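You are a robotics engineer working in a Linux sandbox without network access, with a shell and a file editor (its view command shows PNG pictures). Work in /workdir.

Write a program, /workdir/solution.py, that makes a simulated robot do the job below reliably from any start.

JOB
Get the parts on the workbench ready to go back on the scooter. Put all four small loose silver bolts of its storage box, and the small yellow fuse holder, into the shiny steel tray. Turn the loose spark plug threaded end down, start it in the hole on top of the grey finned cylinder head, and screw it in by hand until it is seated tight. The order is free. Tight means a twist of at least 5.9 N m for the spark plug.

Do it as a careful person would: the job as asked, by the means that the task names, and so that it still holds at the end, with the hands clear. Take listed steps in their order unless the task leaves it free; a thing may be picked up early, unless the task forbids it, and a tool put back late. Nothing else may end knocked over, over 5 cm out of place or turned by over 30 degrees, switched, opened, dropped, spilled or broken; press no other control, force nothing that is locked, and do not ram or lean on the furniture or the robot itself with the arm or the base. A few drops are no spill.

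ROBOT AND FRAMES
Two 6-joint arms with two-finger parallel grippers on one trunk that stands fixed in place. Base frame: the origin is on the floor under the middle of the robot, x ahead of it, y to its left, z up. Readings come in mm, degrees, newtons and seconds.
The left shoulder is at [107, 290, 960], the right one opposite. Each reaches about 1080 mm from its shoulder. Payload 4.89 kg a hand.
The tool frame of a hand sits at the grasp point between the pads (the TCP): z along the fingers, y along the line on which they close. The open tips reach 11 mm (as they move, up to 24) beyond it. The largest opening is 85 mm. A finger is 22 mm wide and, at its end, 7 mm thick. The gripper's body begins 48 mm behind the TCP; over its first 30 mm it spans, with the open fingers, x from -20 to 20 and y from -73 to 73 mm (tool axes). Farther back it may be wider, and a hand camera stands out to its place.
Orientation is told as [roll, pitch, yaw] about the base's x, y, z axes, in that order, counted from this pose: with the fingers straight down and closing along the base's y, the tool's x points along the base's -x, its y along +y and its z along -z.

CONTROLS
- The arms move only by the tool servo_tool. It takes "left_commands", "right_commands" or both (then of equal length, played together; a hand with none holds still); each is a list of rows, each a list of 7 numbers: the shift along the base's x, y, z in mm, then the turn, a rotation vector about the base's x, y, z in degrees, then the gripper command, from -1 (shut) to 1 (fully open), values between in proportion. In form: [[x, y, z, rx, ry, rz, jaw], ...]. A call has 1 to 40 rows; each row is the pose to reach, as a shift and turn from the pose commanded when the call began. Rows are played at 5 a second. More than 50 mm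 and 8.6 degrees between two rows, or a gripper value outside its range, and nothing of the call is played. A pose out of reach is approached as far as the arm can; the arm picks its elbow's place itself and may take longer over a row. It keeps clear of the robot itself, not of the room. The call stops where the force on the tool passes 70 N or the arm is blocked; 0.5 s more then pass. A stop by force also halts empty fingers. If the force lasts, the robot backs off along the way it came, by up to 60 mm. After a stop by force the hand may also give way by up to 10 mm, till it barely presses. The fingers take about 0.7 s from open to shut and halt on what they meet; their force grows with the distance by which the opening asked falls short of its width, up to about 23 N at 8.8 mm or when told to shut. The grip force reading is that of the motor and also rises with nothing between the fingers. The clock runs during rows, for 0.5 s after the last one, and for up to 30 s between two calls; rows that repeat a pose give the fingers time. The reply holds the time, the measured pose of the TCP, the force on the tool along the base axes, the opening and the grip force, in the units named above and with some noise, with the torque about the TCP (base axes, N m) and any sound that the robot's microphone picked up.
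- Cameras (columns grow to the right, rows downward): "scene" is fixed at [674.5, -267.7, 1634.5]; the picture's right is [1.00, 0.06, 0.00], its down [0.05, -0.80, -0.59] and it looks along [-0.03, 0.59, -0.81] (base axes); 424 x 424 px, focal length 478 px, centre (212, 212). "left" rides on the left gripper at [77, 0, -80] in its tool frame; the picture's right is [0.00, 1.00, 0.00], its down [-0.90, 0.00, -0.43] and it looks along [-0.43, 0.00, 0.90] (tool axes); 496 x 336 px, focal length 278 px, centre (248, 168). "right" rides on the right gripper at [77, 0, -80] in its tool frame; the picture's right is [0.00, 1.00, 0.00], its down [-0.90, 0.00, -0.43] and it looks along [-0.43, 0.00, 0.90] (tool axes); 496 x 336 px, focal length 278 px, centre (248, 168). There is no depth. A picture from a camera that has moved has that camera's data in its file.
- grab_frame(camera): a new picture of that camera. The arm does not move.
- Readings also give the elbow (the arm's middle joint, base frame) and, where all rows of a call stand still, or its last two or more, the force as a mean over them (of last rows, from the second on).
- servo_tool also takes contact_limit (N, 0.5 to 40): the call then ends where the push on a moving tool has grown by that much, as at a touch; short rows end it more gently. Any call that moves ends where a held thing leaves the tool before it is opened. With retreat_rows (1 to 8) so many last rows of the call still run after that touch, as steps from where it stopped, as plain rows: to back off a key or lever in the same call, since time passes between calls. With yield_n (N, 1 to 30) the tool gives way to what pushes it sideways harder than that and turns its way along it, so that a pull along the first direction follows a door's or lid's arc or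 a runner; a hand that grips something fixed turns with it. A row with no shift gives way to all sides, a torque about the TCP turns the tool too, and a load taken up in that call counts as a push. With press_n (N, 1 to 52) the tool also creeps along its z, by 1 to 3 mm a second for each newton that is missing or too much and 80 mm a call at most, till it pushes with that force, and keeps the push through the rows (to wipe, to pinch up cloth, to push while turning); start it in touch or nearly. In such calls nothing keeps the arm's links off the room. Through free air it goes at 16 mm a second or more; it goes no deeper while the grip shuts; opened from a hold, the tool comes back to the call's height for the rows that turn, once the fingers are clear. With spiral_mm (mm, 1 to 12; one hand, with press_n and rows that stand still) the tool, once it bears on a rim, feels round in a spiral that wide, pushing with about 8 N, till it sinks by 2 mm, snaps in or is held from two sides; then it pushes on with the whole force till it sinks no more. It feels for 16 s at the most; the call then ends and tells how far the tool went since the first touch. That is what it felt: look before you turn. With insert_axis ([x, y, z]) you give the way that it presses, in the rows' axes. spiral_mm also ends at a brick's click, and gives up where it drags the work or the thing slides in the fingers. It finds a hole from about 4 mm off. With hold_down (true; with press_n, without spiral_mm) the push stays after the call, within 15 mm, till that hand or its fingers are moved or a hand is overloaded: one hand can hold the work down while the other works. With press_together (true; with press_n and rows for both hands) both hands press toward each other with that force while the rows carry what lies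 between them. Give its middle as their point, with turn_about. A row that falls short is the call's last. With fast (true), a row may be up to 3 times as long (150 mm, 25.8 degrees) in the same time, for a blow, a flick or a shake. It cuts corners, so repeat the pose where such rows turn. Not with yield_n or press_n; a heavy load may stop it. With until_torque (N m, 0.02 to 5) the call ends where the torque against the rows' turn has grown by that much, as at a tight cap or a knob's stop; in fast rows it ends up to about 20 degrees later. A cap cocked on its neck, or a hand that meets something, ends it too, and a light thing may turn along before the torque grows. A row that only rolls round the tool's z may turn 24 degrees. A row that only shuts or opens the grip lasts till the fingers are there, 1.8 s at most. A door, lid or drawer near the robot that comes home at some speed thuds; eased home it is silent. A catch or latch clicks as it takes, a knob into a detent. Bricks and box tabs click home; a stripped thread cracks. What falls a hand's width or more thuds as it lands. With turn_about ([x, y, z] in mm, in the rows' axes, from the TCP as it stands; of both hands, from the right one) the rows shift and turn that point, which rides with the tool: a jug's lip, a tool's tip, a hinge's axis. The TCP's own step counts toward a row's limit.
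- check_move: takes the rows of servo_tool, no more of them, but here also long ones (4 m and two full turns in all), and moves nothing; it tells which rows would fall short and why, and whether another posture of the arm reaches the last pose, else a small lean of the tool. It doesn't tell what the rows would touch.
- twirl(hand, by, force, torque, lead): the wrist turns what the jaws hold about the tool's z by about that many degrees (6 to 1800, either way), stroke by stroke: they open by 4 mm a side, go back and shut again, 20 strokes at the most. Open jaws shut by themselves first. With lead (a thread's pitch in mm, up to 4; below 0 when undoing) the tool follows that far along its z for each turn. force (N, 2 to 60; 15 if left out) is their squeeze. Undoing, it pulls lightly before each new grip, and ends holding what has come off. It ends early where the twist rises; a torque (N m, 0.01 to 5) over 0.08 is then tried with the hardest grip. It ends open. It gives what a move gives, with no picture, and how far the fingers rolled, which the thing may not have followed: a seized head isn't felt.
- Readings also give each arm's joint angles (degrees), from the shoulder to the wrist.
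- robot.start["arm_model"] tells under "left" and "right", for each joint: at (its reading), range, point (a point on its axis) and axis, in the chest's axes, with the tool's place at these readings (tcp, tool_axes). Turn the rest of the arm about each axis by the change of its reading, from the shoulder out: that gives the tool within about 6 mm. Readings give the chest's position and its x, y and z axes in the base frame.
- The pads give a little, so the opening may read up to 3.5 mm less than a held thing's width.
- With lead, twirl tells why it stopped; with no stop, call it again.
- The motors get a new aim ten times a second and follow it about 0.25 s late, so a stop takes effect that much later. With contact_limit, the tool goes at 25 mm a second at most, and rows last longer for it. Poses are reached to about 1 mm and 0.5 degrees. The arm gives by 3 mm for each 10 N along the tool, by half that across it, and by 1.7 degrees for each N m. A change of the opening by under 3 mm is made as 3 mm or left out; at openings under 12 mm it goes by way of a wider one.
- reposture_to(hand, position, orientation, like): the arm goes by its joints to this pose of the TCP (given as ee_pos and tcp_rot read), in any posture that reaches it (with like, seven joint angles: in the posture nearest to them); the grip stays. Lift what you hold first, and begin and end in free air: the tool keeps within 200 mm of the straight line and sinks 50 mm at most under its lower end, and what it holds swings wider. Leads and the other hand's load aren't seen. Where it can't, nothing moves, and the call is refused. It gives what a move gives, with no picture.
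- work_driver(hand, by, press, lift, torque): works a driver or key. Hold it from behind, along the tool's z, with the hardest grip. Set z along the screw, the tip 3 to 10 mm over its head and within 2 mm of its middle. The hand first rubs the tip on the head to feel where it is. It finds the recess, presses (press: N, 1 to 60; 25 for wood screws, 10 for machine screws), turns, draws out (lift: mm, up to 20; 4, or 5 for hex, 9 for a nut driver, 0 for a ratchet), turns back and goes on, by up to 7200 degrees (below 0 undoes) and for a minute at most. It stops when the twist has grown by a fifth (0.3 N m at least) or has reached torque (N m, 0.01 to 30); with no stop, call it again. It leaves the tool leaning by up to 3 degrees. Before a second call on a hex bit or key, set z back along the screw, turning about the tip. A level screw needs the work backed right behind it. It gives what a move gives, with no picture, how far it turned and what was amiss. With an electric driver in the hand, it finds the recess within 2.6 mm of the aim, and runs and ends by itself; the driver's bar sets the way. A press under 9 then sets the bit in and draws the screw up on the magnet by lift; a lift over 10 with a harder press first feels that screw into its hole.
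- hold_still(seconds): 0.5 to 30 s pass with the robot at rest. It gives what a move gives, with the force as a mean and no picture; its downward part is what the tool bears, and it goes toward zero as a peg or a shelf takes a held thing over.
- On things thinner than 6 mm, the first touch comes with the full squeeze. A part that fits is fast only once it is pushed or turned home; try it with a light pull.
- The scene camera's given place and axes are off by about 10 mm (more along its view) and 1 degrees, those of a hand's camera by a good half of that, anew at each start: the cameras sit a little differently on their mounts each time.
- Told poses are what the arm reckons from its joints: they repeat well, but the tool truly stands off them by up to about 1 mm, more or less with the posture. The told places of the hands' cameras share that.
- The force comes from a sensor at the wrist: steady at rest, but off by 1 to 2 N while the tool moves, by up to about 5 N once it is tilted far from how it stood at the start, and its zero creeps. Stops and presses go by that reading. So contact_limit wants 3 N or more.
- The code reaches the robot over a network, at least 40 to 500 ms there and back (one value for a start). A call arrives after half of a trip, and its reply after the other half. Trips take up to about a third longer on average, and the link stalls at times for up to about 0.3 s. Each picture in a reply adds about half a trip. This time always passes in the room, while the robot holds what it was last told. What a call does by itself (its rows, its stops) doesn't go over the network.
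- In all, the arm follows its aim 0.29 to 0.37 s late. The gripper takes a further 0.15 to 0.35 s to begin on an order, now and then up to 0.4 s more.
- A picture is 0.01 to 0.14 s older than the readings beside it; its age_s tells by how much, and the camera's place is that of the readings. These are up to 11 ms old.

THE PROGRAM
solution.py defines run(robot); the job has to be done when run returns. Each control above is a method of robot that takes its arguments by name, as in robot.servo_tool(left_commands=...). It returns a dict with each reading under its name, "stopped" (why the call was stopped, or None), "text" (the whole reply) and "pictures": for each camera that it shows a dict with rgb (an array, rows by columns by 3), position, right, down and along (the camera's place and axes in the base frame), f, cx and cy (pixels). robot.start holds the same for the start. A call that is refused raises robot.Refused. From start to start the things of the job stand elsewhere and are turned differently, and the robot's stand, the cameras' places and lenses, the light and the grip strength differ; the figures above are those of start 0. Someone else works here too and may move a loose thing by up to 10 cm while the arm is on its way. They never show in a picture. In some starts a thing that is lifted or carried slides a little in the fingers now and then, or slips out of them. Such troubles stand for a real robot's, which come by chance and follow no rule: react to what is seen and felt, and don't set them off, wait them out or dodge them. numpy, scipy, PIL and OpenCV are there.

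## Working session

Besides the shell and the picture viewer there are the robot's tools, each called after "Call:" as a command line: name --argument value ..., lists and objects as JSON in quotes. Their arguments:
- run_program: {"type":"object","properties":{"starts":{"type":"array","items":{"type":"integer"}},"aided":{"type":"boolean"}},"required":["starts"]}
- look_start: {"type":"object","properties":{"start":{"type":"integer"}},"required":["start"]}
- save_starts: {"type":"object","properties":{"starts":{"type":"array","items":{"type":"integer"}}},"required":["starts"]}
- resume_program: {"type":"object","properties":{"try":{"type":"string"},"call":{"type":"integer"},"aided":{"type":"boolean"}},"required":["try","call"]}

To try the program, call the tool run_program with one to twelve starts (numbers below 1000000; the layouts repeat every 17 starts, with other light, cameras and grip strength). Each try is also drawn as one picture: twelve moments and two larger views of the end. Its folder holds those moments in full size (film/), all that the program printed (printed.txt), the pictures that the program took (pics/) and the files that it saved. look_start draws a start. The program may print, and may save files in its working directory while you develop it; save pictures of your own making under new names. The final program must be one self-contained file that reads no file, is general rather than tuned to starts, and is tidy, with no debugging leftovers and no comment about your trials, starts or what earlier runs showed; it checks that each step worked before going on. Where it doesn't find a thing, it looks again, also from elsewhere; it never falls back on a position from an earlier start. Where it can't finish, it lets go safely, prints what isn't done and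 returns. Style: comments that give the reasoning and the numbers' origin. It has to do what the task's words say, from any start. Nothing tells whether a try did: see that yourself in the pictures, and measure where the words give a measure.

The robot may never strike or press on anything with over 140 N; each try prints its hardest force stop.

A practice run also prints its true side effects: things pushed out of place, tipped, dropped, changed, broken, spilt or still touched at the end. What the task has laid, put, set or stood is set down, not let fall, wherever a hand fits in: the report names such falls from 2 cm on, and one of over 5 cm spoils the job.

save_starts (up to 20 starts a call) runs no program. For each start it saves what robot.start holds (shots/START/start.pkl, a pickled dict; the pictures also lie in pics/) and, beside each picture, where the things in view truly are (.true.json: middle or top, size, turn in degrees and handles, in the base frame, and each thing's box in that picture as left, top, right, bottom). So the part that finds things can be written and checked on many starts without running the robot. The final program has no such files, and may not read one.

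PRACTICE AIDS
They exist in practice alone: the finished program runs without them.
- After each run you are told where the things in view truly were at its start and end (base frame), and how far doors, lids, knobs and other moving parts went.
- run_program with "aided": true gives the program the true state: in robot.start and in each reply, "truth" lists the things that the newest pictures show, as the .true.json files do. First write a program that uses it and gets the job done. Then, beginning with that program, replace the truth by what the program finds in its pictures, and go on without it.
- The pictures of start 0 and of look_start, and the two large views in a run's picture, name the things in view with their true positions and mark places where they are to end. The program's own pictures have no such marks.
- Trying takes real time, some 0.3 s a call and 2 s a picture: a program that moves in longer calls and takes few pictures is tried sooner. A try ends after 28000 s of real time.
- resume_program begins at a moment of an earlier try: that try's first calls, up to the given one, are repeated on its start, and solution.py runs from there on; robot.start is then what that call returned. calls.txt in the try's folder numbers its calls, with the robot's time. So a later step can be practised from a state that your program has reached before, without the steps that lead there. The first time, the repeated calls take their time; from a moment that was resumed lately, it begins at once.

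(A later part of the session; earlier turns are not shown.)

```bash
cd /workdir; cat src/b_views.py src/c_find.py
```

```text
from a_motion import *
from functools import cached_property


class Patch:
    """A level rectangle of the world, drawn from above: its rows run along the base's y, its columns along x."""

    def __init__(self, middle, half, scale, yaw=0.0):
        self.middle, self.scale = np.asarray(middle, float), scale
        self.half = np.round(np.broadcast_to(half, 2) / scale).astype(int)
        self.size = tuple(int(n) for n in 2 * self.half + 1)
        self.axes = np.array([heading(yaw), heading(yaw + 90)]) * scale

    def point(self, pixel):
        return self.middle + (np.asarray(pixel, float) - self.half) @ self.axes

    def points(self):
        return self.point(np.dstack(np.meshgrid(*map(np.arange, self.size))))

    def pixel(self, point):
        return (np.asarray(point, float) - self.middle) @ self.axes.T / self.scale ** 2 + self.half


def blur(image, sigma):
    return cv2.GaussianBlur(np.asarray(image, np.float32), (0, 0), sigma)


class Camera:
    """What the views of one hand camera share: its mount's error (shift in mm, turn in degrees) and the wood's colour."""

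    def __init__(self):
        self.mount, self.wood = np.zeros(6), np.zeros(3, np.float32)

    def learn_wood(self, views):
        """The bench top is the commonest colour among the brighter half of the pixels."""
        tones = np.concatenate([v.raw[v.clear][::7] for v in views])
        tones = tones[tones[:, 0] > np.median(tones[:, 0])]
        counts, edges = np.histogram(tones[:, 1], np.arange(0.1, 1.2, 0.01))
        commonest = edges[ndimage.gaussian_filter1d(counts * 1.0, 2).argmax()]
        self.wood[1:] = np.median(tones[np.abs(tones[:, 1] - commonest) < 0.04, 1:], axis=0)


class View:
    """One picture of a hand camera."""

    def __init__(self, picture, camera, opening):
        self.camera = camera
        self.told = np.array(picture["position"], float), np.array([picture[k] for k in ("right", "down", "along")], float).T
        self.K = np.array([[picture["f"], 0, picture["cx"] - 0.5], [0, picture["f"], picture["cy"] - 0.5], [0, 0, 1]])
        # Light, warmth (red over blue) and green as logarithms: shade then changes only the first.
        r, g, b = np.moveaxis(np.log(blur(picture["rgb"], 0.7) + 3), -1, 0)
        self.raw = np.dstack([(r + g + b) / 3, r - b, g - (r + b) / 2])
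        # The own fingers hide the picture's foot: all but a gap as wide as the opening, less a margin for the mount's error.
        rows, columns = np.indices(r.shape)
        rows, columns = (rows - self.K[1, 2]) / self.K[0, 0], np.abs(columns - self.K[0, 2]) / self.K[0, 0]
        self.clear = (rows < np.interp(opening, [30, 85], [0.08, 0.2])) | (columns < opening / 280 - 0.04)

    @cached_property
    def tones(self):
        """Light, warmth and green above those of the bare wood; the exposure differs from picture to picture."""
        tones = self.raw - self.camera.wood
        wood = self.clear & (np.abs(tones[..., 1]) < 0.06)
        tones[..., 0] -= np.percentile(tones[wood if wood.mean() > 0.03 else self.clear][::5, 0], 65)
        return tones

    def pose(self):
        position, axes = self.told
        return position + axes @ self.camera.mount[:3], axes @ turn(self.camera.mount[3:])

    def project(self, points):
        position, axes = self.pose()
        seen = (np.asarray(points, float) - position) @ axes @ self.K.T
        return seen[..., :2] / np.maximum(seen[..., 2:], 1e-6)

    def rays(self, pixels):
        pixels = np.asarray(pixels, float)
        return np.concatenate([pixels, np.ones_like(pixels[..., :1])], -1) @ np.linalg.inv(self.K).T @ self.pose()[1].T

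    def lift(self, pixels, z):
        """Where the pixels' rays meet the level z."""
        position, rays = self.pose()[0], self.rays(pixels)
        return position + rays * ((z - position[2]) / rays[..., 2])[..., None]

    def draw(self, patch, image, farthest=600.0):
        """The picture as if all in it lay on the patch, and where that holds anything."""
        position, axes = self.pose()
        plane = axes.T @ np.column_stack([*patch.axes, patch.point((0, 0)) - position])
        warp = lambda im, how: cv2.warpPerspective(im, self.K @ plane, patch.size, flags=how | cv2.WARP_INVERSE_MAP)
        depth = np.add.outer(plane[2, 1] * np.arange(patch.size[1]), plane[2, 0] * np.arange(patch.size[0])) + plane[2, 2]
        shown = (warp(self.clear.astype(np.uint8), cv2.INTER_NEAREST) > 0) & (depth > 20) & (depth < farthest)
        return warp(image, cv2.INTER_LINEAR), ndimage.binary_erosion(shown)


def wooden(tones):
    """Where the tones are those of the bench top, its stains and the shadows on it included."""
    return (tones[..., 0] > -0.9) & (tones[..., 1] > -0.13) & (tones[..., 1] < 0.25)


def grain(view, patch):
    """The fine pattern of the bench top without the shadows, and where it is bare wood."""
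    tones, shown = view.draw(patch, view.tones, farthest=560)
    wood = shown & wooden(blur(tones, 1.5) * [1, 0.8, 1])
    weight = wood.astype(np.float32)
    mean = lambda sigma: blur(tones[..., 0] * weight, sigma) / (blur(weight, sigma) + 1e-3)
    return (mean(0.6) - mean(5)) * weight, wood


def rough_level(views, levels):
    """The level at which the wood's pattern in the views agrees best."""
    def agreement(z):
        patch = Patch([650, 0, z], (400, 600), 3)
        patterns = np.array([grain(view, patch)[0] for view in views])
        return (patterns.sum(axis=0) ** 2).sum() / max((patterns ** 2).sum(), 1e-9)
    return max(levels, key=agreement)


def calibrate(views, bench):
    """Finds the cameras' mount errors and the bench's height: with both right, all views put the wood's marks at one place.

    Returns that height and the marks on which the views then agree.
    """
    mounts = [camera.mount for camera in dict.fromkeys(v.camera for v in views)]
    middle = np.mean([v.lift(v.K[:2, 2], bench) for v in views], axis=0)
    side = 17                                                   # half width of a matched square, in pixels of 1.2 mm
    for reach in (16, 4):
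        patch = Patch(at(middle, bench), 520, 1.2)
        grains = [grain(v, patch) for v in views]
        inner = [ndimage.minimum_filter(wood, 2 * side + 1, mode="constant") for _, wood in grains]
        matches = []
        for i, (pattern, _) in enumerate(grains):
            corners = cv2.goodFeaturesToTrack(pattern, 70, 0.01, 22, mask=inner[i].astype(np.uint8), blockSize=15)
            for j in range(len(views)):
                found = []
                for x, y in corners[:, 0].astype(int) if corners is not None and j != i else ():
                    wide = side + reach
                    around = grains[j][0][max(y - wide, 0):y + wide + 1, max(x - wide, 0):x + wide + 1]
                    if not inner[j][y, x] or around.shape != (2 * wide + 1,) * 2:
                        continue
                    fit = cv2.matchTemplate(around, pattern[y - side:y + side + 1, x - side:x + side + 1], cv2.TM_CCOEFF_NORMED)
                    v, u = np.unravel_index(fit.argmax(), fit.shape)
                    if fit[v, u] < 0.6 or min(u, v) < 1 or max(u, v) >= 2 * reach:
                        continue
                    # The peak's curvature gives its exact place and tells how sure that is: less so along the grain.
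                    f = fit[v - 1:v + 2, u - 1:u + 2]
                    mixed = (f[0, 2] + f[2, 0] - f[0, 0] - f[2, 2]) / 4
                    bend = np.array([[2 * f[1, 1] - f[1, 0] - f[1, 2], mixed], [mixed, 2 * f[1, 1] - f[0, 1] - f[2, 1]]], float)
                    if np.linalg.eigvalsh(bend)[0] > 0.002:
                        shift = np.array([u, v]) - reach + np.linalg.solve(bend, [f[1, 2] - f[1, 0], f[2, 1] - f[0, 1]]) / 2
                        found.append(((x, y), (x, y) + shift, np.linalg.cholesky(bend / (1.05 - f[1, 1]))))
                if found:
                    a, b, sure = map(np.array, zip(*found))
                    matches.append((views[i], views[i].project(patch.point(a)), views[j], views[j].project(patch.point(b)), sure))

        def misses(x):
            for k, mount in enumerate(mounts):
                mount[:] = x[6 * k:6 * k + 6]
            gaps = [np.einsum("ni,nij->nj", (va.lift(a, x[-1]) - vb.lift(b, x[-1]))[:, :2], sure).ravel()
                    for va, a, vb, b, sure in matches]
            # The mounts are told to be off by about 6 mm and 0.6 degrees.
            return np.concatenate(gaps + [0.1 * x[:-1] / np.tile([6, 6, 6, 0.6, 0.6, 0.6], len(mounts))])

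        x = np.r_[np.concatenate(mounts), bench]
        for scale in (2.0, 0.3) if reach > 4 else (0.2,):
            x = optimize.least_squares(misses, x, loss="cauchy", f_scale=scale, x_scale="jac", max_nfev=15).x
        bench, gaps = x[-1], np.abs(misses(x))
    marks = np.vstack([va.lift(a, bench) for va, a, *_ in matches])
    return bench, marks[gaps[:2 * len(marks)].reshape(-1, 2).max(axis=1) < 0.3]
from b_views import *
from collections import namedtuple

Found = namedtuple("Found", "score point yaw")


class Chart:
    """A patch as the three nearest views of each spot show it. Their middle value drops glare and the arm's shadow."""

    def __init__(self, views, patch):
        self.patch = patch
        points, layers, distances = patch.points(), [], []
        for view in views:
            tones, shown = view.draw(patch, view.tones)
            layers.append(np.where(shown[..., None], tones, np.nan))
            distances.append(np.where(shown, np.linalg.norm(points - view.pose()[0], axis=-1), np.inf).astype(np.float32))
        nearest = np.argsort(distances, axis=0)[:3, ..., None]
        layers = np.sort(np.take_along_axis(np.array(layers), nearest, axis=0), axis=0)
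        count = np.isfinite(layers).sum(axis=0, keepdims=True)
        middle = lambda n: np.take_along_axis(layers, np.maximum(n, 0) // 2, axis=0)[0]
        self.tones = np.nan_to_num((middle(count - 1) + middle(count)) / 2)
        self.seen = count[0, ..., 0] > 0
        self.light, self.warmth, self.green = np.moveaxis(self.tones, -1, 0)
        # Bare metal is 0.15 to 0.3 less warm than the wood, a stain less than 0.1.
        self.grey = np.clip((-self.warmth - 0.04) / 0.14, 0, 1)
        # Yellow plastic is 0.15 to 0.5 greener than the wood, tan plastic 0.1; the dark is too noisy to tell.
        self.tint = np.clip((self.green - 0.02) / 0.07, 0, 1) * np.clip(self.light + 1.5, 0, 1)
        self.rough = np.abs(self.light - blur(self.light, 3 / patch.scale))


def box(u0, u1, v0, v1=None):
    """The region from u0 to u1 along a thing's axis and, on both sides of it, out to v0 or from v0 to v1."""
    v0, v1 = (0, v0) if v1 is None else (v0, v1)
    return lambda u, v: (u >= u0) & (u <= u1) & (np.abs(v) >= v0) & (np.abs(v) <= v1)


def ring(r0, r1):
    return lambda u, v: (np.hypot(u, v) >= r0) & (np.hypot(u, v) <= r1)


def both(*regions):
    return lambda u, v: np.any([region(u, v) for region in regions], axis=0)


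def left(region):
    return lambda u, v: region(u, v) & (v > 0)


def right(region):
    return lambda u, v: region(u, v) & (v < 0)


def rim(d0, d1):
    """The band from d0 to d1 outside the tray's rim, a rectangle of 160 by 110 mm with corners of radius 20."""
    def region(u, v):
        u, v = np.abs(u) - 60, np.abs(v) - 35
        d = np.hypot(np.maximum(u, 0), np.maximum(v, 0)) + np.minimum(np.maximum(u, v), 0) - 20
        return (d >= d0) & (d <= d1)
    return region


def facing(region, du, dv, aspect=1.0):
    return lambda u, v: region(u, v) & (u * du + v * dv > aspect ** (abs(du) - abs(dv)) * np.abs(u * dv + v * du))


def inside(found, region, points):
    """Whether points lie in a region that is given in the axes of a found thing."""
    offsets, yaw = np.asarray(points)[..., :2] - found.point[:2], found.yaw or 0
    return region(offsets @ heading(yaw)[:2], offsets @ heading(yaw + 90)[:2])


SIDES = (1, 0), (-1, 0), (0, 1), (0, -1)


# A shape: its height above what it lies on, its radius, the turn after which it looks the same, and its marks.
# A mark says that a map is higher in one region than in another, typically by so much. All sizes are in mm.
Shape = namedtuple("Shape", "height radius period marks")

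# u runs toward the thread: white ceramic 10 wide, copper collar, brown hexagon, dark thread that ends black.
CERAMIC, HEXAGON, THREAD = box(-25, -3, 4.5), box(2, 14, 6), box(20, 33, 4.5)
PLUG = Shape(9, 40, 360, [("light", CERAMIC, left(box(-25, -3, 6, 10)), 0.6), ("light", CERAMIC, right(box(-25, -3, 6, 10)), 0.6),
                          ("light", CERAMIC, HEXAGON, 0.7), ("light", HEXAGON, THREAD, 0.6),
                          ("light", both(box(20, 33, 6, 10), box(34, 38, 5)), THREAD, 0.7),
                          ("warmth", box(-2, 14, 6), CERAMIC, 0.2)])
# u = 0 is the middle of the plastic body, 36 long and 18 wide; u runs from its yellow end to the metal tab.
YELLOW, TAN = box(-18, 2, 9), box(6, 18, 8)
FUSE = Shape(10, 30, 360, [("tint", YELLOW, half(box(-18, 2, 11, 16)), 1.0) for half in (left, right)]
             + [("tint", TAN, half(box(6, 18, 10, 15)), 1.0) for half in (left, right)]
             + [("tint", YELLOW, box(-25, -20, 9), 1.0), ("tint", box(12, 18, 8), box(20, 25, 8), 1.0),
                ("green", YELLOW, TAN, 0.08), ("light", box(-18, 18, 8), box(-18, 18, 11, 16), 0.15)])
TRAY = Shape(25, 105, 180, [("grey", facing(rim(-12, -1), *side, 1.45), facing(rim(2, 10), *side, 1.45), 0.8) for side in SIDES]
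             + [("grey", rim(-60, -12), rim(2, 10), 0.7), ("light", rim(2, 10), rim(-12, -3), 0.6)])
# u = 0 is the middle, 72.5 from the T bar (180 by 10) and 77.5 from the mouth of the socket (72 by 22).
SPANNER = Shape(11, 130, 360, [("grey", half(box(-77, -68, 12, 88)), half(both(box(-88, -80, 12, 88), box(-65, -57, 12, 88))), 0.7)
                               for half in (left, right)]
                + [("grey", box(-62, 2, 5), box(-62, 2, 8, 16), 0.7), ("grey", box(8, 77, 9), box(8, 77, 13, 21), 0.7),
                   ("grey", box(58, 77, 8), box(80, 100, 8), 0.7)])
# The hole, 10.5 across, is black in a boss of 26; grey fins stand round that.
HOLE = Shape(98, 46, 1, [("light", facing(ring(6, 12), *side), ring(0, 5), 0.8) for side in SIDES]
             + [("grey", facing(ring(6, 40), *side), None, 1.0) for side in SIDES] + [("rough", ring(20, 44), None, 0.2)])
# The head's board is as brown as the bench; its four dark bolts, 120 by 160 apart, tell how it lies. u runs along the ports.
BOARD = Shape(20, 112, 180, [("light", lambda u, v: ring(7, 11)(abs(u) - 60, abs(v) - 80),
                              lambda u, v: ring(0, 5)(abs(u) - 60, abs(v) - 80), 0.7)])
HOLE_EDGE = Shape(98, 8, 1, [("light", facing(ring(5.3, 7), *side), facing(ring(3.5, 5.2), *side), 1.2) for side in SIDES])


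def scores(chart, shape, yaw):
    """How well the shape fits at each pixel: the geometric mean of its marks, so 1 is typical and a missing mark gives 0."""
    n = int(shape.radius / chart.patch.scale) + 1
    fine = (np.arange(3 * (2 * n + 1)) - 3 * n - 1) * chart.patch.scale / 3
    (c, s, _), x, y = heading(yaw), fine[None, :], fine[:, None]
    u, v = c * x + s * y, c * y - s * x

    def mean(region):
        if region is None:
            return 0
        cover = cv2.resize(region(u, v).astype(np.float32), (2 * n + 1,) * 2, interpolation=cv2.INTER_AREA)
        return cover / cover.sum()

    product = chart.seen * 1.0
    for name, high, low, typical in shape.marks:
        step = cv2.filter2D(getattr(chart, name), -1, mean(high) - mean(low), borderType=cv2.BORDER_CONSTANT)
        # No mark counts for much more than is typical, or a glare could make up for a weak one.
        product = product * np.tanh(np.maximum(step, 0) / typical * 0.7) / np.tanh(0.7)
    return product ** (1 / len(shape.marks))


def best_fit(chart, shape, yaws, allowed=1.0):
    best = Found(-1.0, None, None)
    for yaw in yaws:
        fit = scores(chart, shape, yaw) * allowed
        row, column = np.unravel_index(fit.argmax(), fit.shape)
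        if fit[row, column] > best.score:
            best = Found(float(fit[row, column]), chart.patch.point((column, row)), float(yaw))
    return best


def find(views, shape, middle, half, likely=lambda points: True):
    """Searches the views for a shape that lies on the level of middle and within half of it, first coarsely, then finely."""
    scale, step = (3.0, 4.0) if shape.radius > 60 else (1.5, 10.0)
    level = middle[2] + shape.height
    patch = Patch(at(middle, level), np.add(half, shape.radius), scale)
    allowed = (np.abs(patch.points() - middle)[..., :2] <= half).all(axis=-1) & likely(patch.points())
    found = best_fit(Chart(views, patch), shape, np.arange(0, shape.period, step), allowed)
    patch = Patch(found.point, shape.radius + 4 * scale, scale / 3)
    allowed = np.linalg.norm(patch.points() - found.point, axis=-1) < 3 * scale
    return best_fit(Chart(views, patch), shape, found.yaw + np.arange(-7, 8) * step / 10 if shape.period > 1 else [0], allowed)


def find_bolts(chart):
    """Small grey spots with wood all round. A bolt is 14 across and 22 long; yaw is None where it looks round, as on end."""
    scale = chart.patch.scale
    disc = lambda mm: cv2.getStructuringElement(cv2.MORPH_ELLIPSE, (int(mm / scale) | 1,) * 2)
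    warmth = blur(np.minimum(chart.warmth, 0.05), 1.0 / scale)
    deficit = cv2.morphologyEx(warmth, cv2.MORPH_BLACKHAT, disc(25)) * chart.seen
    # The flange's underside mirrors the wood and parts head and shank; closing by 5 mm joins them.
    labels, _ = ndimage.label(cv2.morphologyEx((deficit > 0.09).astype(np.uint8), cv2.MORPH_CLOSE, disc(5)))
    bolts, margin = [], int(10 / scale)
    for label, (rows, columns) in enumerate(ndimage.find_objects(labels), 1):
        near = np.s_[max(rows.start - margin, 0):rows.stop + margin, max(columns.start - margin, 0):columns.stop + margin]
        spot = labels[near] == label
        if not 60 < spot.sum() * scale ** 2 < 450:
            continue
        points = chart.patch.point(np.argwhere(spot)[:, ::-1] + [near[1].start, near[0].start])
        axes = np.linalg.eigh(np.cov(points[:, :2].T))[1]
        spread = points[:, :2] @ axes
        width, length = np.ptp(spread, axis=0) + scale
        if not (7 < width < 22 and length < 31):
            continue
        gap = ndimage.distance_transform_edt(~spot) * scale
        around = (gap > 1.5) & (gap < 5)
        level = np.median(warmth[near][around])
        depth = level - np.percentile(warmth[near][spot], 15)
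        free = np.mean(((warmth[near] > level - depth / 2) & chart.seen[near])[around])
        if level > -0.14 and depth > 0.1:
            middle = at(axes @ (spread.max(axis=0) + spread.min(axis=0)) / 2, points[0, 2])
            score = min(depth / 0.18, 1) * free ** 4
            bolts.append(Found(float(score), middle, bearing(axes[:, 1]) if length > 1.35 * width else None))
    return sorted(bolts, key=lambda bolt: -bolt.score)


def sight_hole(views, guess):
    """The hole's middle: where the rays through the middle of its edge meet. Also how far they miss that point."""
    starts, rays = [], []
    for view in views:
        found = best_fit(Chart([view], Patch(guess, 16, 0.16)), HOLE_EDGE, [0])
        if found.score > 0.4:
            starts.append(view.pose()[0])
            rays.append(unit(found.point - starts[-1]))
    if len(rays) < 2:
        raise Trouble("the hole's edge is not to be seen")
    across = np.array([np.eye(3) - np.outer(ray, ray) for ray in rays])
    point = np.linalg.solve(across.sum(axis=0), np.einsum("nij,nj->i", across, starts))
    return point, np.linalg.norm(np.einsum("nij,nj->ni", across, point - starts), axis=1).max()
```

```bash
cd /workdir; cat src/d_room.py src/e_work.py
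```

```text
from c_find import *


def block(x, y, z, step):
    """Points that fill a box, at most step apart."""
    spans = [np.linspace(low, high, int(np.ceil((high - low) / step)) + 1) for low, high in (x, y, z)]
    return np.stack(np.meshgrid(*spans), axis=-1).reshape(-1, 3)


def tip_length(opening):
    """How far the finger tips reach beyond the TCP: they swing forward on an arc as they shut."""
    return np.interp(opening, [0, 30, 60, 85], [24.5, 23.5, 19, 11])


def hand_points(opening):
    """Points on the gripper, its camera and the wrist, in tool axes."""
    tip, gap = tip_length(opening), opening / 2
    # Each slice of a finger: how far behind the tip, half its width, its outer side.
    slices = (0, 11, gap + 7), (10, 11, gap + 9), (22, 11, gap + 16), (36, 14, gap + 25), (55, 20, 50 + gap / 2), (85, 20, 73)
    finger = np.vstack([block((-half, half), (gap, outer), (tip - back,) * 2, 8 + back / 4) for back, half, outer in slices])
    camera = block((52, 102), (-27, 27), (-105, -55), 26)
    wrist = [radius * heading(angle) + z * UP for z, radius in ((-90, 42), (-150, 45), (-210, 60), (-280, 75)) for angle in range(0, 360, 30)]
    return np.vstack([finger, finger * [1, -1, 1], camera, wrist])


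# What the known things take up: regions in the axes of their shapes, each with its height. The first holds all the others.
BODIES = {"head": [(box(-90, 90, 97), 0), (box(-76, 76, 96), 24), (box(-90, 90, 36), 80), (box(-56, 56, 56), 100)],
          "tray": [(rim(-60, 8), 0), (rim(-12, -5), 12), (rim(-5, 0), 26)],
          "spanner": [(both(box(-86, 86, 19), box(-86, -59, 98)), 0), (both(box(-78, 78, 11), box(-78, -67, 90)), 24)],
          "plug": [(box(-39, 39, 15), 0), (box(-33, 33, 9), 18)],
          "fuse": [(box(-24, 52, 15), 0), (box(-18, 46, 9), 14)],
          "bolt": [(ring(0, 17), 0), (ring(0, 10), 22)],
          "standing plug": [(ring(0, 12), 165)],
          "standing spanner": [(ring(0, 92), 256)]}


class Room:
    """How high things stand on the bench. A place is empty wherever a camera sees bare wood behind it."""

    LEVELS = np.array([1, 8, 16, 24, 32, 44, 58, 72, 86, 100, 125, 150, 190, 260])

    def __init__(self, views, bench, marks):
        self.patch, self.bench = Patch([630, 0, bench], (480, 840), 3), bench
        self.xy = self.patch.points()[..., :2]
        self.top = self.outline(Chart(views, self.patch), marks)
        woods = [wooden(view.tones).astype(np.float32) for view in views]
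        self.carved, standing = np.zeros(self.top.shape), self.top
        for level, above in zip(self.LEVELS, np.r_[self.LEVELS[1:], 260]):
            drawn = [view.draw(self.layer(level), wood, farthest=700) for view, wood in zip(views, woods)]
            shown, bare = sum(ok * 1 for _, ok in drawn), sum(ok * (wood > 0.5) for wood, ok in drawn)
            # Metal may mirror the wood in one view, so a third of them, or three, have to agree.
            standing = standing & (bare < np.clip(shown / 3, 1, 3))
            if level == self.LEVELS[0]:
                standing = ndimage.binary_opening(standing & (shown > 0), np.ones((2, 2)))
            self.carved[standing] = above
        self.carved = ndimage.grey_closing(self.carved, 5)      # brown labels and the like carve narrow holes
        self.bulky = self.carved > 44
        self.carved[self.flat(views) & (self.carved > 32)] = 32
        self.things, self.ways = [], None

    def layer(self, level):
        return Patch(at(self.patch.middle, self.bench + level), self.patch.half * self.patch.scale, self.patch.scale)

    def flat(self, views):
        """Where the views show one pattern on a level under 30 mm. A wide, low thing hides much wood and so seems tall."""
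        patterns, agreement = [blur(view.tones[..., 0], 1) - blur(view.tones[..., 0], 4) for view in views], 0
        for level in 14, 20, 26:
            drawn, shown = map(np.array, zip(*[view.draw(self.layer(level), pattern) for view, pattern in zip(views, patterns)]))
            others = shown.sum(axis=0) - 1
            total, power = (drawn * shown).sum(axis=0), (drawn ** 2 * shown).sum(axis=0)
            # The outline is left out, and plain surfaces count for little: the foot of a tall thing would agree too.
            weight = ndimage.binary_erosion(self.carved > level, iterations=4) & (others > 1)
            agreement = np.maximum(agreement, blur((total ** 2 - power) * weight, 7) / (blur(power * others * weight, 7) + 0.004))
        return agreement > 0.36

    def outline(self, chart, marks):
        """The bench top: the hull of the well lit wood that has marks at its level. The floor may be as brown."""
        labels, _ = ndimage.label(ndimage.binary_opening(chart.seen & wooden(chart.tones) & (chart.light > -0.4), iterations=2))
        counts = np.bincount(labels[self.cells(marks)])
        wood = np.isin(labels, np.flatnonzero(counts > len(marks) / 20)) & (labels > 0)
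        hull = cv2.convexHull(np.argwhere(wood)[:, ::-1].astype(np.int32))
        return ndimage.binary_erosion(cv2.fillConvexPoly(np.zeros(wood.shape, np.uint8), hull, 1), iterations=2)

    def cells(self, points):
        pixels = np.clip(np.round(self.patch.pixel(points)).astype(int), 0, np.subtract(self.patch.size, 1))
        return pixels[..., 1], pixels[..., 0]

    def on_top(self, points):
        """Whether points lie over the bench, with 15 mm to spare for a thing at its edge."""
        return ndimage.binary_dilation(self.top, iterations=5)[self.cells(points)]

    def put(self, kind, found):
        """Enters a known thing; its true outline replaces the carved one."""
        own = inside(found, BODIES[kind][0][0], self.xy) & (~self.bulky | (kind in ("head", "tray")))
        self.carved[own], self.bulky[own] = 0, False
        self.things.append((kind, found))
        self.ways = None

    def take(self, found):
        self.things = [thing for thing in self.things if thing[1] is not found]
        self.ways = None

    def all(self, kind):
        return [found for name, found in self.things if name == kind]

    def vacant(self, points):
        """Where a small part may lie: on the bench, and neither within a known thing nor within a bulky one."""
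        taken = [inside(found, BODIES[kind][0][0], points) for kind, found in self.things if kind != "bolt"]
        return self.on_top(points) & ~self.bulky[self.cells(points)] & ~np.any(taken, axis=0)

    def height(self):
        known = [inside(found, region, self.xy) * height for kind, found in self.things for region, height in BODIES[kind]]
        return np.max([self.carved, *known], axis=0)

    def clearance(self, points):
        """The least sideways room between the points and what stands higher than they are; below 0 inside a thing."""
        if self.ways is None:
            height = self.height()
            way = lambda free: np.minimum(cv2.distanceTransform(free.astype(np.uint8), cv2.DIST_L2, 5), 40)
            self.ways = np.array([way(height <= level) - way(height > level) - 0.5 for level in self.LEVELS]) * self.patch.scale
        levels = np.maximum(np.searchsorted(self.LEVELS, points[..., 2] - self.bench, side="right") - 1, 0)
        return float(self.ways[(levels, *self.cells(points))].min())
from d_room import *
from itertools import product

CAMERA, SIGHT = np.array([77.0, 0.0, -80.0]), unit([-0.43, 0.0, 0.90])      # a hand camera's place and axis in tool axes
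SHAPES = {"tray": TRAY, "spanner": SPANNER, "fuse": FUSE, "plug": PLUG}
# The least score at which a shape counts as seen. A long T-wrench looks much like the spanner.
SURE = {"head": 0.7, "tray": 0.7, "spanner": 0.9, "fuse": 0.7, "plug": 0.7}

# One way to do something: what speaks against it (in mm of room), the arm, the fingers' opening and the tool's poses.
Option = namedtuple("Option", "cost arm opening poses")


class Workplace:
    """The two arms, of which one works while the other is parked, and what is known of the bench."""

    # The left camera's stations for a survey: x, y, the tool's yaw, and the angle by which the view slants forward.
    # They show each spot in reach three times or so; the turned ones show how high things are and the camera's errors.
    STATIONS = ((420, 430, 0, 8), (420, 130, 0, 8), (540, 130, 0, 25), (620, 260, -75, 25), (690, 150, 0, 28),
                (730, 430, 0, 28), (560, 430, 0, 25), (660, 400, 70, 25), (780, 330, 150, 5), (620, 60, 90, 20))

    def __init__(self, robot):
        self.robot = robot
        self.arms = [Arm(robot, "left"), Arm(robot, "right")]
        self.cameras = {arm: Camera() for arm in self.arms}
        self.chest = robot.start["chest position"][2]
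        self.arm = self.room = self.bench = self.marks = None
        self.origin = None              # the pose at which the load was taken up
        self.fixed = {}                 # the head and what stands on it, by kind
        self.surveys = 0

    def see(self):
        arm = self.arm
        arm.rest()                                              # a picture is older than the readings beside it
        picture = self.robot.grab_frame(camera=arm.side)["pictures"][arm.side]
        return View(picture, self.cameras[arm], arm.width)

    def park(self, arm):
        """Beside the robot, over shoulder height and out of the other arm's way."""
        self.arm, pose = arm, ([350, np.copysign(480, arm.chain.base[1]), self.chest + 190], TOOL_DOWN)
        arm.go(*pose) if self.room is None else self.travel(*pose)
        self.arm = None

    def use(self, arm):
        if self.arm not in (None, arm):
            self.park(self.arm)
        self.arm = arm

    def nearest(self, *points):
        """The arms, first the one that has less far to reach."""
        return sorted(self.arms, key=lambda arm: max(np.linalg.norm((p - arm.chain.base)[:2]) for p in points))

    def near(self, point):
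        """Whether an arm can take a thing there, with its fingers leaning out."""
        return min(np.linalg.norm((point - arm.chain.base)[:2]) for arm in self.arms) < 1030

    def sweep(self):
        """Pictures of all that the arms reach, from 240 mm over the shoulders; each new sweep takes them from elsewhere."""
        views, shift = [], min(self.surveys, 1) * 50 * heading(140 * self.surveys)
        for arm in sorted(self.arms, key=lambda arm: arm is not self.arm):
            self.use(arm)
            self.park(arm)
            self.use(arm)
            arm.opening, sign = 85, np.sign(arm.chain.base[1])
            for x, y, yaw, slant in self.STATIONS:
                R = attitude(sign * yaw, (slant - 25.5) * heading(sign * yaw))
                p = [x, sign * y, self.chest + 240] + shift - R @ CAMERA
                if arm.reaches((p, R)):
                    arm.go(p, R, within=10)
                    views.append(self.see())
        self.surveys += 1
        return views

    def survey(self):
        """Looks over the whole bench and enters in a new room what it finds."""
        if self.room is None:
            for arm in self.arms:
                self.park(arm)
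        views = self.sweep()
        if self.bench is None:
            for camera in self.cameras.values():
                camera.learn_wood([view for view in views if view.camera is camera])
            self.bench, self.marks = calibrate(views, rough_level(views, self.chest - np.arange(60, 340, 10)))
        room = self.room = Room(views, self.bench, self.marks)
        corners = room.xy[room.top & (np.linalg.norm(room.xy, axis=-1) < 1150)]
        middle, half = at((corners.min(axis=0) + corners.max(axis=0)) / 2, self.bench), np.ptp(corners, axis=0) / 2 + 15
        if "head" not in self.fixed:                            # it is bolted down, and the plug will hide its hole
            hole = find(views, HOLE, middle, half, room.on_top)
            if hole.score > SURE["head"]:
                self.fixed["head"] = hole._replace(yaw=find(views, BOARD, at(hole.point, self.bench), 6).yaw)
        for kind, found in self.fixed.items():
            room.put(kind, found)
        for kind, shape in SHAPES.items():
            found = find(views, shape, middle, half, room.on_top if shape.radius > 60 else room.vacant)
            if found.score > SURE[kind]:
                room.put(kind, found)
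        for bolt in find_bolts(Chart(views, Patch(middle + 9 * UP, half, 1.2))):
            if bolt.score > 0.5 and room.vacant(bolt.point) and self.near(bolt.point):
                room.put("bolt", bolt)

    def known(self, kind):
        """The surest thing of this kind in the room."""
        if not self.room.all(kind):
            raise Trouble(f"no {kind} is to be seen")
        return max(self.room.all(kind), key=lambda found: found.score)

    def fix(self, kind, point):
        """Notes a thing that stands on the head, or with None that it is gone."""
        self.room.take(self.fixed.pop(kind, None))
        if point is not None:
            self.fixed[kind] = Found(1, point, 0)
            self.room.put(kind, self.fixed[kind])

    def choose(self, options, enough=10, least=-6):
        """The best option within reach. Room round the hand counts up to enough; the map is good to about 6 mm."""
        rated = []
        for option in options:
            hand = hand_points(option.opening)
            room = min(self.room.clearance(p + hand @ R.T) for p, R in option.poses)
            if room >= least:
                rated.append((option.cost - min(room, enough), option))
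        return next((option for _, option in sorted(rated, key=lambda r: r[0]) if option.arm.reaches(*option.poses)), None)

    def travel(self, p, R):
        """Up, across and down, as low as is clear: what slips out then does not fall far."""
        arm, goal = self.arm, (np.asarray(p, float), R)
        points = np.vstack([hand_points(arm.opening), hand_points(arm.width)] + ([] if arm.load is None else [arm.load]))
        overs, beside = ((25, 5), 12) if arm.load is None else ((6,), 8)
        q = arm.chain.route(arm.q, (arm.p, arm.R), goal, step=100)[1]
        ends = [] if q is None else [(pose, arm.chain.ceiling(qk, *pose)) for qk, pose in ((arm.q, (arm.p, arm.R)), (q, goal))]
        best, most = None, -6
        for over, z in product(overs if ends else (), np.arange(min(arm.p[2], p[2]), self.bench + 420, 10)):
            # Where the arm is too stretched to rise any farther, it draws in by as much as it has yet to rise.
            (up, out), (down, back) = [[(at(pk, np.clip(z, pk[2], top)) + rise * (UP + unit(at(arm.chain.base - pk, 0))), Rk)
                                        for rise in (0, max(z - top, 0))] for (pk, Rk), top in ends]
            poses = arm.path([up, out, back, down, goal], step=15)
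            if poses:
                swept = np.array([pk + points @ Rk.T for leg in poses[1:4] for pk, Rk in leg]) - over * UP
                room = self.room.clearance(swept) if swept[..., 2].min() > self.bench + 8 else -np.inf
                if room > most:
                    best, most = [up, out, back, down, goal], room
                if room > beside:
                    break
        if best is None:
            raise Trouble(f"the {arm.side} arm has no clear way to {np.round(p)}")
        for pose in best:
            if np.linalg.norm(pose[0] - arm.p) > 1 or np.linalg.norm(rotvec(pose[1] @ arm.R.T)) > 0.5:
                arm.go(*pose)

    def look(self, point, distance, yaw):
        """A picture with the point in its middle, taken with the fingers open and about at this yaw."""
        arm, outward = self.arm, unit(at(point - self.arm.chain.base, 0))
        options = []
        for farther, lean, off in product((0, 50, 100), (0, 20, 35), (0, 30, -30, 70, -70, 120, -120)):
            R = attitude(yaw + off, lean * outward)
            p = point - R @ ((distance + farther) * SIGHT + CAMERA)
            options.append(Option(farther / 20 + lean / 10 + abs(off) / 30, arm, 85, [(p - 25 * UP, R), (p, R)]))
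        option = self.choose(options, enough=15, least=12)
        if option is None:
            raise Trouble(f"the {arm.side} arm finds no place to look at {np.round(point)}")
        self.travel(*option.poses[-1])
        if arm.width < 80:
            arm.grip(85)
        return self.see()

    def examine(self, kind, guess):
        """Finds a thing from close by, also if someone has moved it by up to 10 cm, and enters it anew."""
        arm, room = self.arm, self.room
        near, last = 200 if kind in ("bolt", "fuse", "plug") else 300, guess
        outward = bearing(guess.point - arm.chain.base)
        yaw = outward if guess.yaw is None else outward + wrap(guess.yaw - outward, 180)
        room.take(guess)
        for distance, off in (near, 0), (near + 120, 0), (near, 90), (near, -90), (near, 0):
            room.put(kind, last)
            view = self.look(last.point, distance, yaw + off)
            room.take(last)
            if kind == "bolt":
                bolts = [b for b in find_bolts(Chart([view], Patch(last.point, 135, 0.6))) if b.score > 0.4 and room.vacant(b.point)]
                found = min(bolts, key=lambda b: np.linalg.norm(b.point - last.point), default=None)
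            else:
                found = find([view], SHAPES[kind], last.point - SHAPES[kind].height * UP, 115)
                found = found if found.score > SURE[kind] else None
            if found and distance == near and np.linalg.norm(found.point - last.point) < 25:
                for other in room.all(kind):
                    if np.linalg.norm((other.point - found.point)[:2]) < 14:
                        room.take(other)
                room.put(kind, found)
                return found
            last = found or last
        raise Trouble(f"the {kind} is not to be seen near {np.round(guess.point)}")

    def pick(self, option, widths, load, deeper=0):
        """Closes the fingers at the option's pose; load is the points of the thing, in the base frame.

        The lower finger of a rolled hand rises as it closes, so the hand may then go deeper by so many mm.
        """
        self.use(option.arm)
        arm, (p, R) = option.arm, option.poses[0]
        arm.opening = option.opening
        self.travel(p + 28 * UP, R)
        arm.go(p + 28 * UP, R, within=0.6)
        if arm.feel(p, R, step=4) and arm.p[2] > p[2] + 3:
            arm.go(p + 40 * UP, R)
            raise Trouble(f"the fingers met something {arm.p[2] - p[2]:.0f} mm over {np.round(p)}")
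        if deeper:
            arm.grip(widths[1])
            arm.feel(p + deeper * R[:, 2], R, step=1)
        width = arm.grip(0)
        if not widths[0] < width < widths[1]:
            arm.grip(option.opening)
            arm.go(p + 40 * UP, R)
            raise Trouble(f"the fingers closed to {width:.0f} mm at {np.round(p)}")
        arm.load, self.origin = (load - arm.p) @ arm.R, (arm.p, arm.R)
        # Something may overhang the thing, as the head's ports do: then it is first drawn out sideways.
        points = arm.p + 3 * UP + np.vstack([hand_points(width), arm.load]) @ arm.R.T
        shifts = [np.zeros(3)] + [18 * heading(angle) for angle in range(0, 360, 30)]
        shift = max(shifts, key=lambda shift: min(self.room.clearance(points + shift), 5))
        if shift.any():
            arm.go(arm.p + 3 * UP, R)
            arm.go(arm.p + shift, R)

    def set_down(self, p, R, early=6):
        """Lowers the load till it touches, at p or up to early mm higher, and lets go; tells whether it did."""
        arm = self.arm
        self.travel(p + 22 * UP, R)
        touched = arm.feel(p + 8 * UP, R, step=4) or arm.feel(p - 6 * UP, R)
        if not touched or arm.p[2] > p[2] + early:
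            arm.go(p + 30 * UP, R)
            return False
        arm.go(arm.p + 1.5 * UP, R)                             # takes the push off, or the thing springs out
        arm.load = None
        arm.grip(arm.width + 13)
        arm.go(arm.p + 45 * UP, R)
        return True

    def let_go(self):
        """After a trouble: what the hand still holds goes back to where it lay, or else down onto what is there."""
        arm = self.arm
        if arm is None or arm.load is None:
            return
        p, R = self.origin
        try:
            if self.set_down(p, R, early=22):
                return
        except Trouble as trouble:
            print(f"While laying down: {trouble}")
        if arm.load is not None:
            arm.load = None
            arm.feel(at(arm.p, p[2] - 10), arm.R, step=4)
            arm.grip(arm.width + 13)
            arm.move(arm.p + 45 * UP, arm.R)
```

```bash
cd /workdir; cat src/f_parts.py src/g_plug.py
```

```text
from e_work import *

# Places in the tray's axes, far enough apart and from its walls for the open fingers. The first is for the fuse holder.
SLOTS = {"fuse": [(21, 18), (21, 0)], "bolt": [(-42, 18), (-42, -18), (42, -18), (0, -18), (-21, 0), (21, -8)]}
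TRAY_FLOOR = 4


def from_above(point, R, floor):
    """The tool's place that has the shut finger tips over the point, with their lowest corner 2 mm over the floor."""
    return at(point, floor + 2 + 11 * abs(R[2, 0]) + 12 * abs(R[2, 1])) - tip_length(12) * R[:, 2]


def grips(arm, part, floor, openings, skews):
    """Ways to take a lying part from above: across it, or askew, leaning or less open where a neighbour is in the way."""
    outward = bearing(part.point - arm.chain.base)
    axis = outward if part.yaw is None else part.yaw
    for opening, skew, back, lean in product(openings, skews, (0, 180), (0, 15, -15, 30, -30)):
        yaw = axis + skew + back
        R = attitude(yaw, lean * heading(yaw))
        cost = (openings[0] - opening) / 3 + abs(lean) / 6 + abs(wrap(yaw - outward)) / 200
        yield Option(cost + (0 if part.yaw is None else abs(skew) / 8), arm, opening, [(from_above(part.point, R, floor), R)])


def stow(work, kind, guess, slots, layout):
    """Takes one small part and sets it down in the first of the slots that is free; layout tells the tray's ends apart."""
    room, tray = work.room, work.known("tray")
    along = layout + wrap(tray.yaw - layout, 180)
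    work.use(work.nearest(guess.point, tray.point)[0])
    arm, part = work.arm, work.examine(kind, guess)
    room.take(part)
    if kind == "fuse":
        # It is held by its yellow half, 20 mm from its middle; the pads turn it square to them.
        spot, ahead = part._replace(point=part.point - 6 * heading(part.yaw)), 20
        option = work.choose(grips(arm, spot, work.bench, (38, 30), (0, 8, -8)))
        outline = block((-12, 52), (-9, 9), (0, 12), 10)
    else:
        spot, ahead = part, 0
        option = work.choose(grips(arm, spot, work.bench, (36, 27), range(-75, 91, 15)))
        outline = block((-9, 9), (-9, 9), (0, 21), 10)
    if option is None:
        raise Trouble(f"the fingers have no room at the {kind}")
    axis = bearing(option.poses[0][1][:, 1]) + 90
    axis += 180 * (abs(wrap(axis - (part.yaw or 0))) > 90)
    try:
        work.pick(option, (4, 25), at(spot.point, work.bench) + outline @ turn(axis * UP).T)
    except Trouble:
        room.put(kind, part._replace(score=0.9 * guess.score))  # so the others come first
        raise
    # The part keeps its level: the tool only turns about the upright, to lay it along or across the tray.
    offset, R = work.origin[0] - at(spot.point, work.bench) - ahead * heading(axis), work.origin[1]
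    # If a part that has slipped blocks all free slots, this one may lie on top of it.
    for early, (u, v) in product((6, 18), slots):
        options = []
        for yaw in (0, 180) if kind == "fuse" else (0, 90, 180, 270):
            spin = wrap(along + yaw - axis)
            place = at(tray.point + u * heading(along) + v * heading(along + 90), work.bench + TRAY_FLOOR)
            options.append(Option(abs(spin) / 100, arm, arm.width + 13, [(place + turn(spin * UP) @ offset, turn(spin * UP) @ R)]))
        option = work.choose(options)
        if option and work.set_down(*option.poses[0], early):
            slots.remove((u, v))
            break
    else:
        raise Trouble(f"the {kind} finds no place in the tray")
    # The tray is loose too: see that it is still under the place.
    tips = option.poses[0][0] + 24 * option.poses[0][1][:, 2]
    if not inside(work.examine("tray", tray), rim(-60, -8), tips):
        raise Trouble(f"the {kind} was set down beside the tray")


def tidy_up(work):
    """Puts the fuse holder and the four bolts into the tray. Returns what is not done."""
    missing, slipped_in, slots = {"fuse": 1, "bolt": 4}, {"fuse": 0, "bolt": 0}, {kind: list(SLOTS[kind]) for kind in SLOTS}
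    troubles, vain, layout = 0, 0, None
    while any(missing.values()) and troubles < 12 and vain < 3:
        kind = next((kind for kind in missing if missing[kind] and work.room.all(kind)), None)
        if kind is None or not work.room.all("tray"):
            # What slipped out over the tray, and is not on the bench when that is looked over again, lies in the tray.
            if vain and all(missing[kind] <= slipped_in[kind] for kind in missing):
                return []
            work.survey()
            vain += 1
            continue
        layout = work.known("tray").yaw if layout is None else layout
        try:
            stow(work, kind, work.known(kind), slots[kind], layout)
            missing[kind], vain = missing[kind] - 1, 0
        except Trouble as trouble:
            print(f"With the {kind}: {trouble}")
            troubles += 1
            if isinstance(trouble, Lost):
                slipped_in[kind] += inside(work.known("tray"), rim(-60, 15), work.arm.p)
                work.survey()
                vain = 1
            elif work.arm.load is not None:
                work.let_go()
    return [f"{n} {kind} not in the tray" for kind, n in missing.items() if n]
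from f_parts import *
from functools import partial

# The plug, measured from its threaded end: thread to 19 mm, hexagon to 30.5, ceramic to 58, terminal to 66.
PLUG_LENGTH, THREAD_LENGTH, PITCH = 66, 19, 1.0
PLUG_OUTLINE = block((-33, 33), (-8, 8), (0, 16), 9)
# The thread takes from 1.5 mm off, so spots 2 mm apart leave no gap. The first axis is the one that is less well known.
SPOTS = [(0, 0), (2, 0), (-2, 0), (1, 1.8), (-1, -1.8), (-1, 1.8), (1, -1.8), (4, 0), (-4, 0)]


# How a rod sits in the fingers: its axes (the first runs toward its foot) and its foot, both in tool axes.
Hold = namedtuple("Hold", "axes foot")


def as_held(work, axes, foot):
    """The hold on a rod that lay so when it was gripped. The pads have centred it."""
    p, R = work.origin
    return Hold(R.T @ axes, (foot - p) @ R * [1, 0, 1])


def upright(hold, point, yaw):
    """The pose that stands the rod with its foot on the point, the fingers leaning toward yaw."""
    R = turn((yaw + 180) * UP) @ turn([0, 90, 0]) @ hold.axes.T
    return point - R @ hold.foot, R


def yaw_of(hold, R):
    """The yaw of an upright pose."""
    return bearing((R @ hold.axes)[:, 1]) + 90


def locate_hole(work):
    """Views from three sides cancel what is left of the camera's errors."""
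    guess = work.known("head").point
    work.use(work.nearest(guess)[0])
    outward = bearing(guess - work.arm.chain.base)
    hole, miss = sight_hole([work.look(guess, 180, outward + off) for off in (120, 0, -120)], guess)
    if miss > 3 or abs(hole[2] - guess[2]) > 8:
        raise Trouble("the views of the hole do not agree")
    return at(hole, guess[2])


def slanted_grips(work, plug, hole):
    """The ceramic between fingers that lean 45 degrees toward the thread: a quarter turn of the wrist then stands the plug up."""
    along = heading(plug.yaw)
    R = attitude(plug.yaw + 180, 45 * along)
    # The axis is 8 mm high; 3 mm more keep the lower corner of the fingers off the bench.
    p = at(plug.point, work.bench + 11) - 11 * along - 20 * R[:, 2]
    for arm in work.arms:
        outward = bearing(hole - arm.chain.base)
        poses = [(p, R), (p + 120 * UP, R), (hole + 80 * UP, attitude(outward, 45 * heading(outward)))]
        yield Option(np.linalg.norm(hole - arm.chain.base) / 100, arm, 30, poses)


def lay_plug_out(work, plug, hole):
    """Takes the plug from above and lays it on a free stretch of the bench, where the slanted grip works."""
    room, arm = work.room, work.nearest(plug.point, hole)[0]
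    hexagon = plug._replace(point=plug.point + 8 * heading(plug.yaw))
    grip = work.choose(grips(arm, hexagon, work.bench, (36, 28), (0,)))
    if grip is None:
        raise Trouble("the fingers have no room at the plug")
    (p, R), options = grip.poses[0], []
    inner = ndimage.binary_erosion(room.top, iterations=20)[::10, ::10]
    for place, off in product(room.patch.points()[::10, ::10][inner], (-40, 40)):
        yaw = bearing(place - arm.chain.base) + off
        spin = turn((yaw - plug.yaw) * UP)
        slanted = next(o for o in slanted_grips(work, Found(1, place, yaw), hole) if o.arm is arm)
        poses = [(place + spin @ (p - at(plug.point, work.bench)), spin @ R)] + slanted.poses[:2]
        options.append(Option(np.linalg.norm(place - plug.point) / 10, arm, 36, poses))
    # The plug's ends stand out 30 mm beyond the fingers.
    place = work.choose(options, enough=45, least=35)
    if place is None:
        raise Trouble("the bench has no free place for the plug")
    work.pick(grip, (9, 21), at(plug.point, work.bench) + PLUG_OUTLINE @ turn(plug.yaw * UP).T)
    q, S = place.poses[0]
    if not work.set_down(q, S):
        raise Trouble("the plug does not come to lie")
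    spin = S @ R.T
    laid = Found(1, q + spin @ (plug.point - p), plug.yaw + bearing(spin[:, 0]))
    room.put("plug", laid)
    return laid


def start_thread(work, hole, hold):
    """Sets the held plug on the hole and turns it, spot after spot, till a light pull finds it fast."""
    arm = work.arm
    outward, twist = bearing(hole - arm.chain.base), 40
    stand, foot = partial(upright, hold), hold.foot
    option = work.choose(Option(abs(off) / 15, arm, 30, [stand(hole + height * UP, outward + off + turned) for height, turned in
                                                         ((25, twist / 2), (0, twist / 2), (0, -twist / 2))]) for off in range(-90, 91, 15))
    if option is None:
        raise Trouble("the hand has no room at the hole")
    yaw = yaw_of(hold, option.poses[0][1])
    work.travel(*option.poses[0])
    for along, across in SPOTS:
        spot = hole + along * heading(yaw) + across * heading(yaw + 90)
        arm.go(*stand(spot + 5 * UP, yaw), within=0.4)
        arm.rest()
        free = arm.force[2]
        if not arm.feel(*stand(spot - 6 * UP, yaw), step=1.5):
            break
        arm.play([[0, 0, -2.5, 0, 0, 0]] * 3)
        arm.play([[0, 0, 0, 0, 0, -min(angle, twist)] for angle in range(5, twist + 11, 5)], turn_about=(arm.R @ foot).tolist())
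        low = (arm.p + arm.R @ foot)[2]
        # The arm gives way, so it is raised bit by bit, till either the plug comes up or it pulls back.
        for _ in range(6):
            arm.play([[0, 0, 3, 0, 0, 0]] * 3)
            if arm.force[2] < free - 4.5:
                return True
            if (arm.p + arm.R @ foot)[2] > low + 3:
                break
    arm.go(*option.poses[0])
    return False


def start_plug(work):
    """Takes the plug from the bench, starts it in its hole and lets go. Returns the hole's place."""
    plug, hole = work.known("plug"), locate_hole(work)
    for _ in range(3):
        plug = work.examine("plug", plug)
        work.room.take(plug)
        option = work.choose(slanted_grips(work, plug, hole), least=2)
        if option:
            break
        plug = lay_plug_out(work, plug, hole)
    else:
        raise Trouble("the plug lies where it cannot be taken")
    arm, axes = option.arm, turn(plug.yaw * UP)
    work.pick(option, (8, 13), at(plug.point, work.bench) + PLUG_OUTLINE @ axes.T)
    if not start_thread(work, hole, as_held(work, axes, at(plug.point, work.bench + 8) + 33 * axes[:, 0])):
        raise Trouble("the plug's thread does not take")
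    arm.load = None
    arm.play([[0, 0, -3, 0, 0, 0]])                             # takes the pull off
    arm.grip(32)
    work.fix("standing plug", hole)
    arm.go(arm.p - 45 * arm.R[:, 2], arm.R)
    return hole


def plug_top(arm, centre, R):
    """The height of the plug's terminal, felt with the shut fingers."""
    above = centre + (PLUG_LENGTH + tip_length(0) + 8) * UP
    arm.go(above, R)
    arm.grip(0)
    if not arm.feel(above - (THREAD_LENGTH + 14) * UP, R):
        raise Trouble("the plug does not stand in its hole")
    top = arm.p[2] - tip_length(0)
    arm.go(above, R)
    arm.grip(28)
    return top


def roll(arm, angle, **options):
    """Turns the upright tool about its axis, in the longest rows that are allowed for that."""
    n = int(np.ceil(abs(angle) / 23.5))
    return arm.play([[0, 0, 0, 0, 0, angle * k / n] for k in range(1, n + 1)], **options)


def find_flats(arm, flat):
    """Turns the shut fingers on, over the seated hexagon: they are forced open by 0.15 mm for each degree past its flats.

    Returns the direction of two of its corners, or None if the plug turns along.
    """
    square = False
    for _ in range(18):
        square = square or arm.width < flat + 0.45
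        if square and arm.width > flat + 0.6:
            return yaw_and_lean(arm.R)[0] + (arm.width - flat) / 0.15
        roll(arm, -5)
    return None


def run_down(work, hole):
    """Screws the started plug in with the fingers till it sits. Returns its axis and the direction of two of its corners."""
    arm, centre, stroke = work.nearest(hole)[0], hole.copy(), 300
    work.use(arm)
    outward = bearing(hole - arm.chain.base)
    work.travel(hole + 115 * UP, attitude(outward))
    # The wrist's last joint goes 175 degrees to either side, so the strokes are laid evenly about its middle.
    first = outward - arm.q[5] * np.sign(arm.chain.forward(arm.q)[3][5, 2]) + stroke / 2
    R, widths = attitude(first), []
    for _ in range(4):
        depth = hole[2] + PLUG_LENGTH - plug_top(arm, centre, R)
        for _ in range(12):
            # The tips are 3.5 mm over the hexagon's lower edge: that keeps them off the boss when the plug is down.
            arm.go(at(centre, hole[2] - min(depth, THREAD_LENGTH) + 22.5 + tip_length(16)), R, within=1.5)
            if not 14 < arm.grip(0) < 20:
                raise Trouble(f"the fingers closed to {arm.width:.0f} mm on the plug's hexagon")
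            # The plug has pushed the hand onto its axis, in the direction in which the fingers close.
            centre += arm.R[:, 1] * ((arm.p - centre) @ arm.R[:, 1]) * [1, 1, 0]
            # The free thread takes 0.08 N m; the weakest grip slips over the corners at about 0.25.
            seated = roll(arm, -stroke, until_torque=0.17)
            centre += arm.R[:, 1] * ((arm.p - centre) @ arm.R[:, 1]) * [1, 1, 0]
            turned = (first - yaw_and_lean(arm.R)[0] + 20) % 360 - 20
            depth += PITCH * turned / 360
            widths.append(arm.width)
            arm.grip(28)
            roll(arm, turned)
            if seated:
                arm.grip(0)
                corners = find_flats(arm, min(widths))
                arm.grip(28)
                if corners is not None:
                    depth = hole[2] + PLUG_LENGTH - plug_top(arm, centre, R)
                    if depth < THREAD_LENGTH - 4:
                        raise Trouble(f"the plug binds {depth:.0f} mm down its thread of {THREAD_LENGTH}")
                    return centre, corners
    raise Trouble("the plug turns but does not come to its seat")
```

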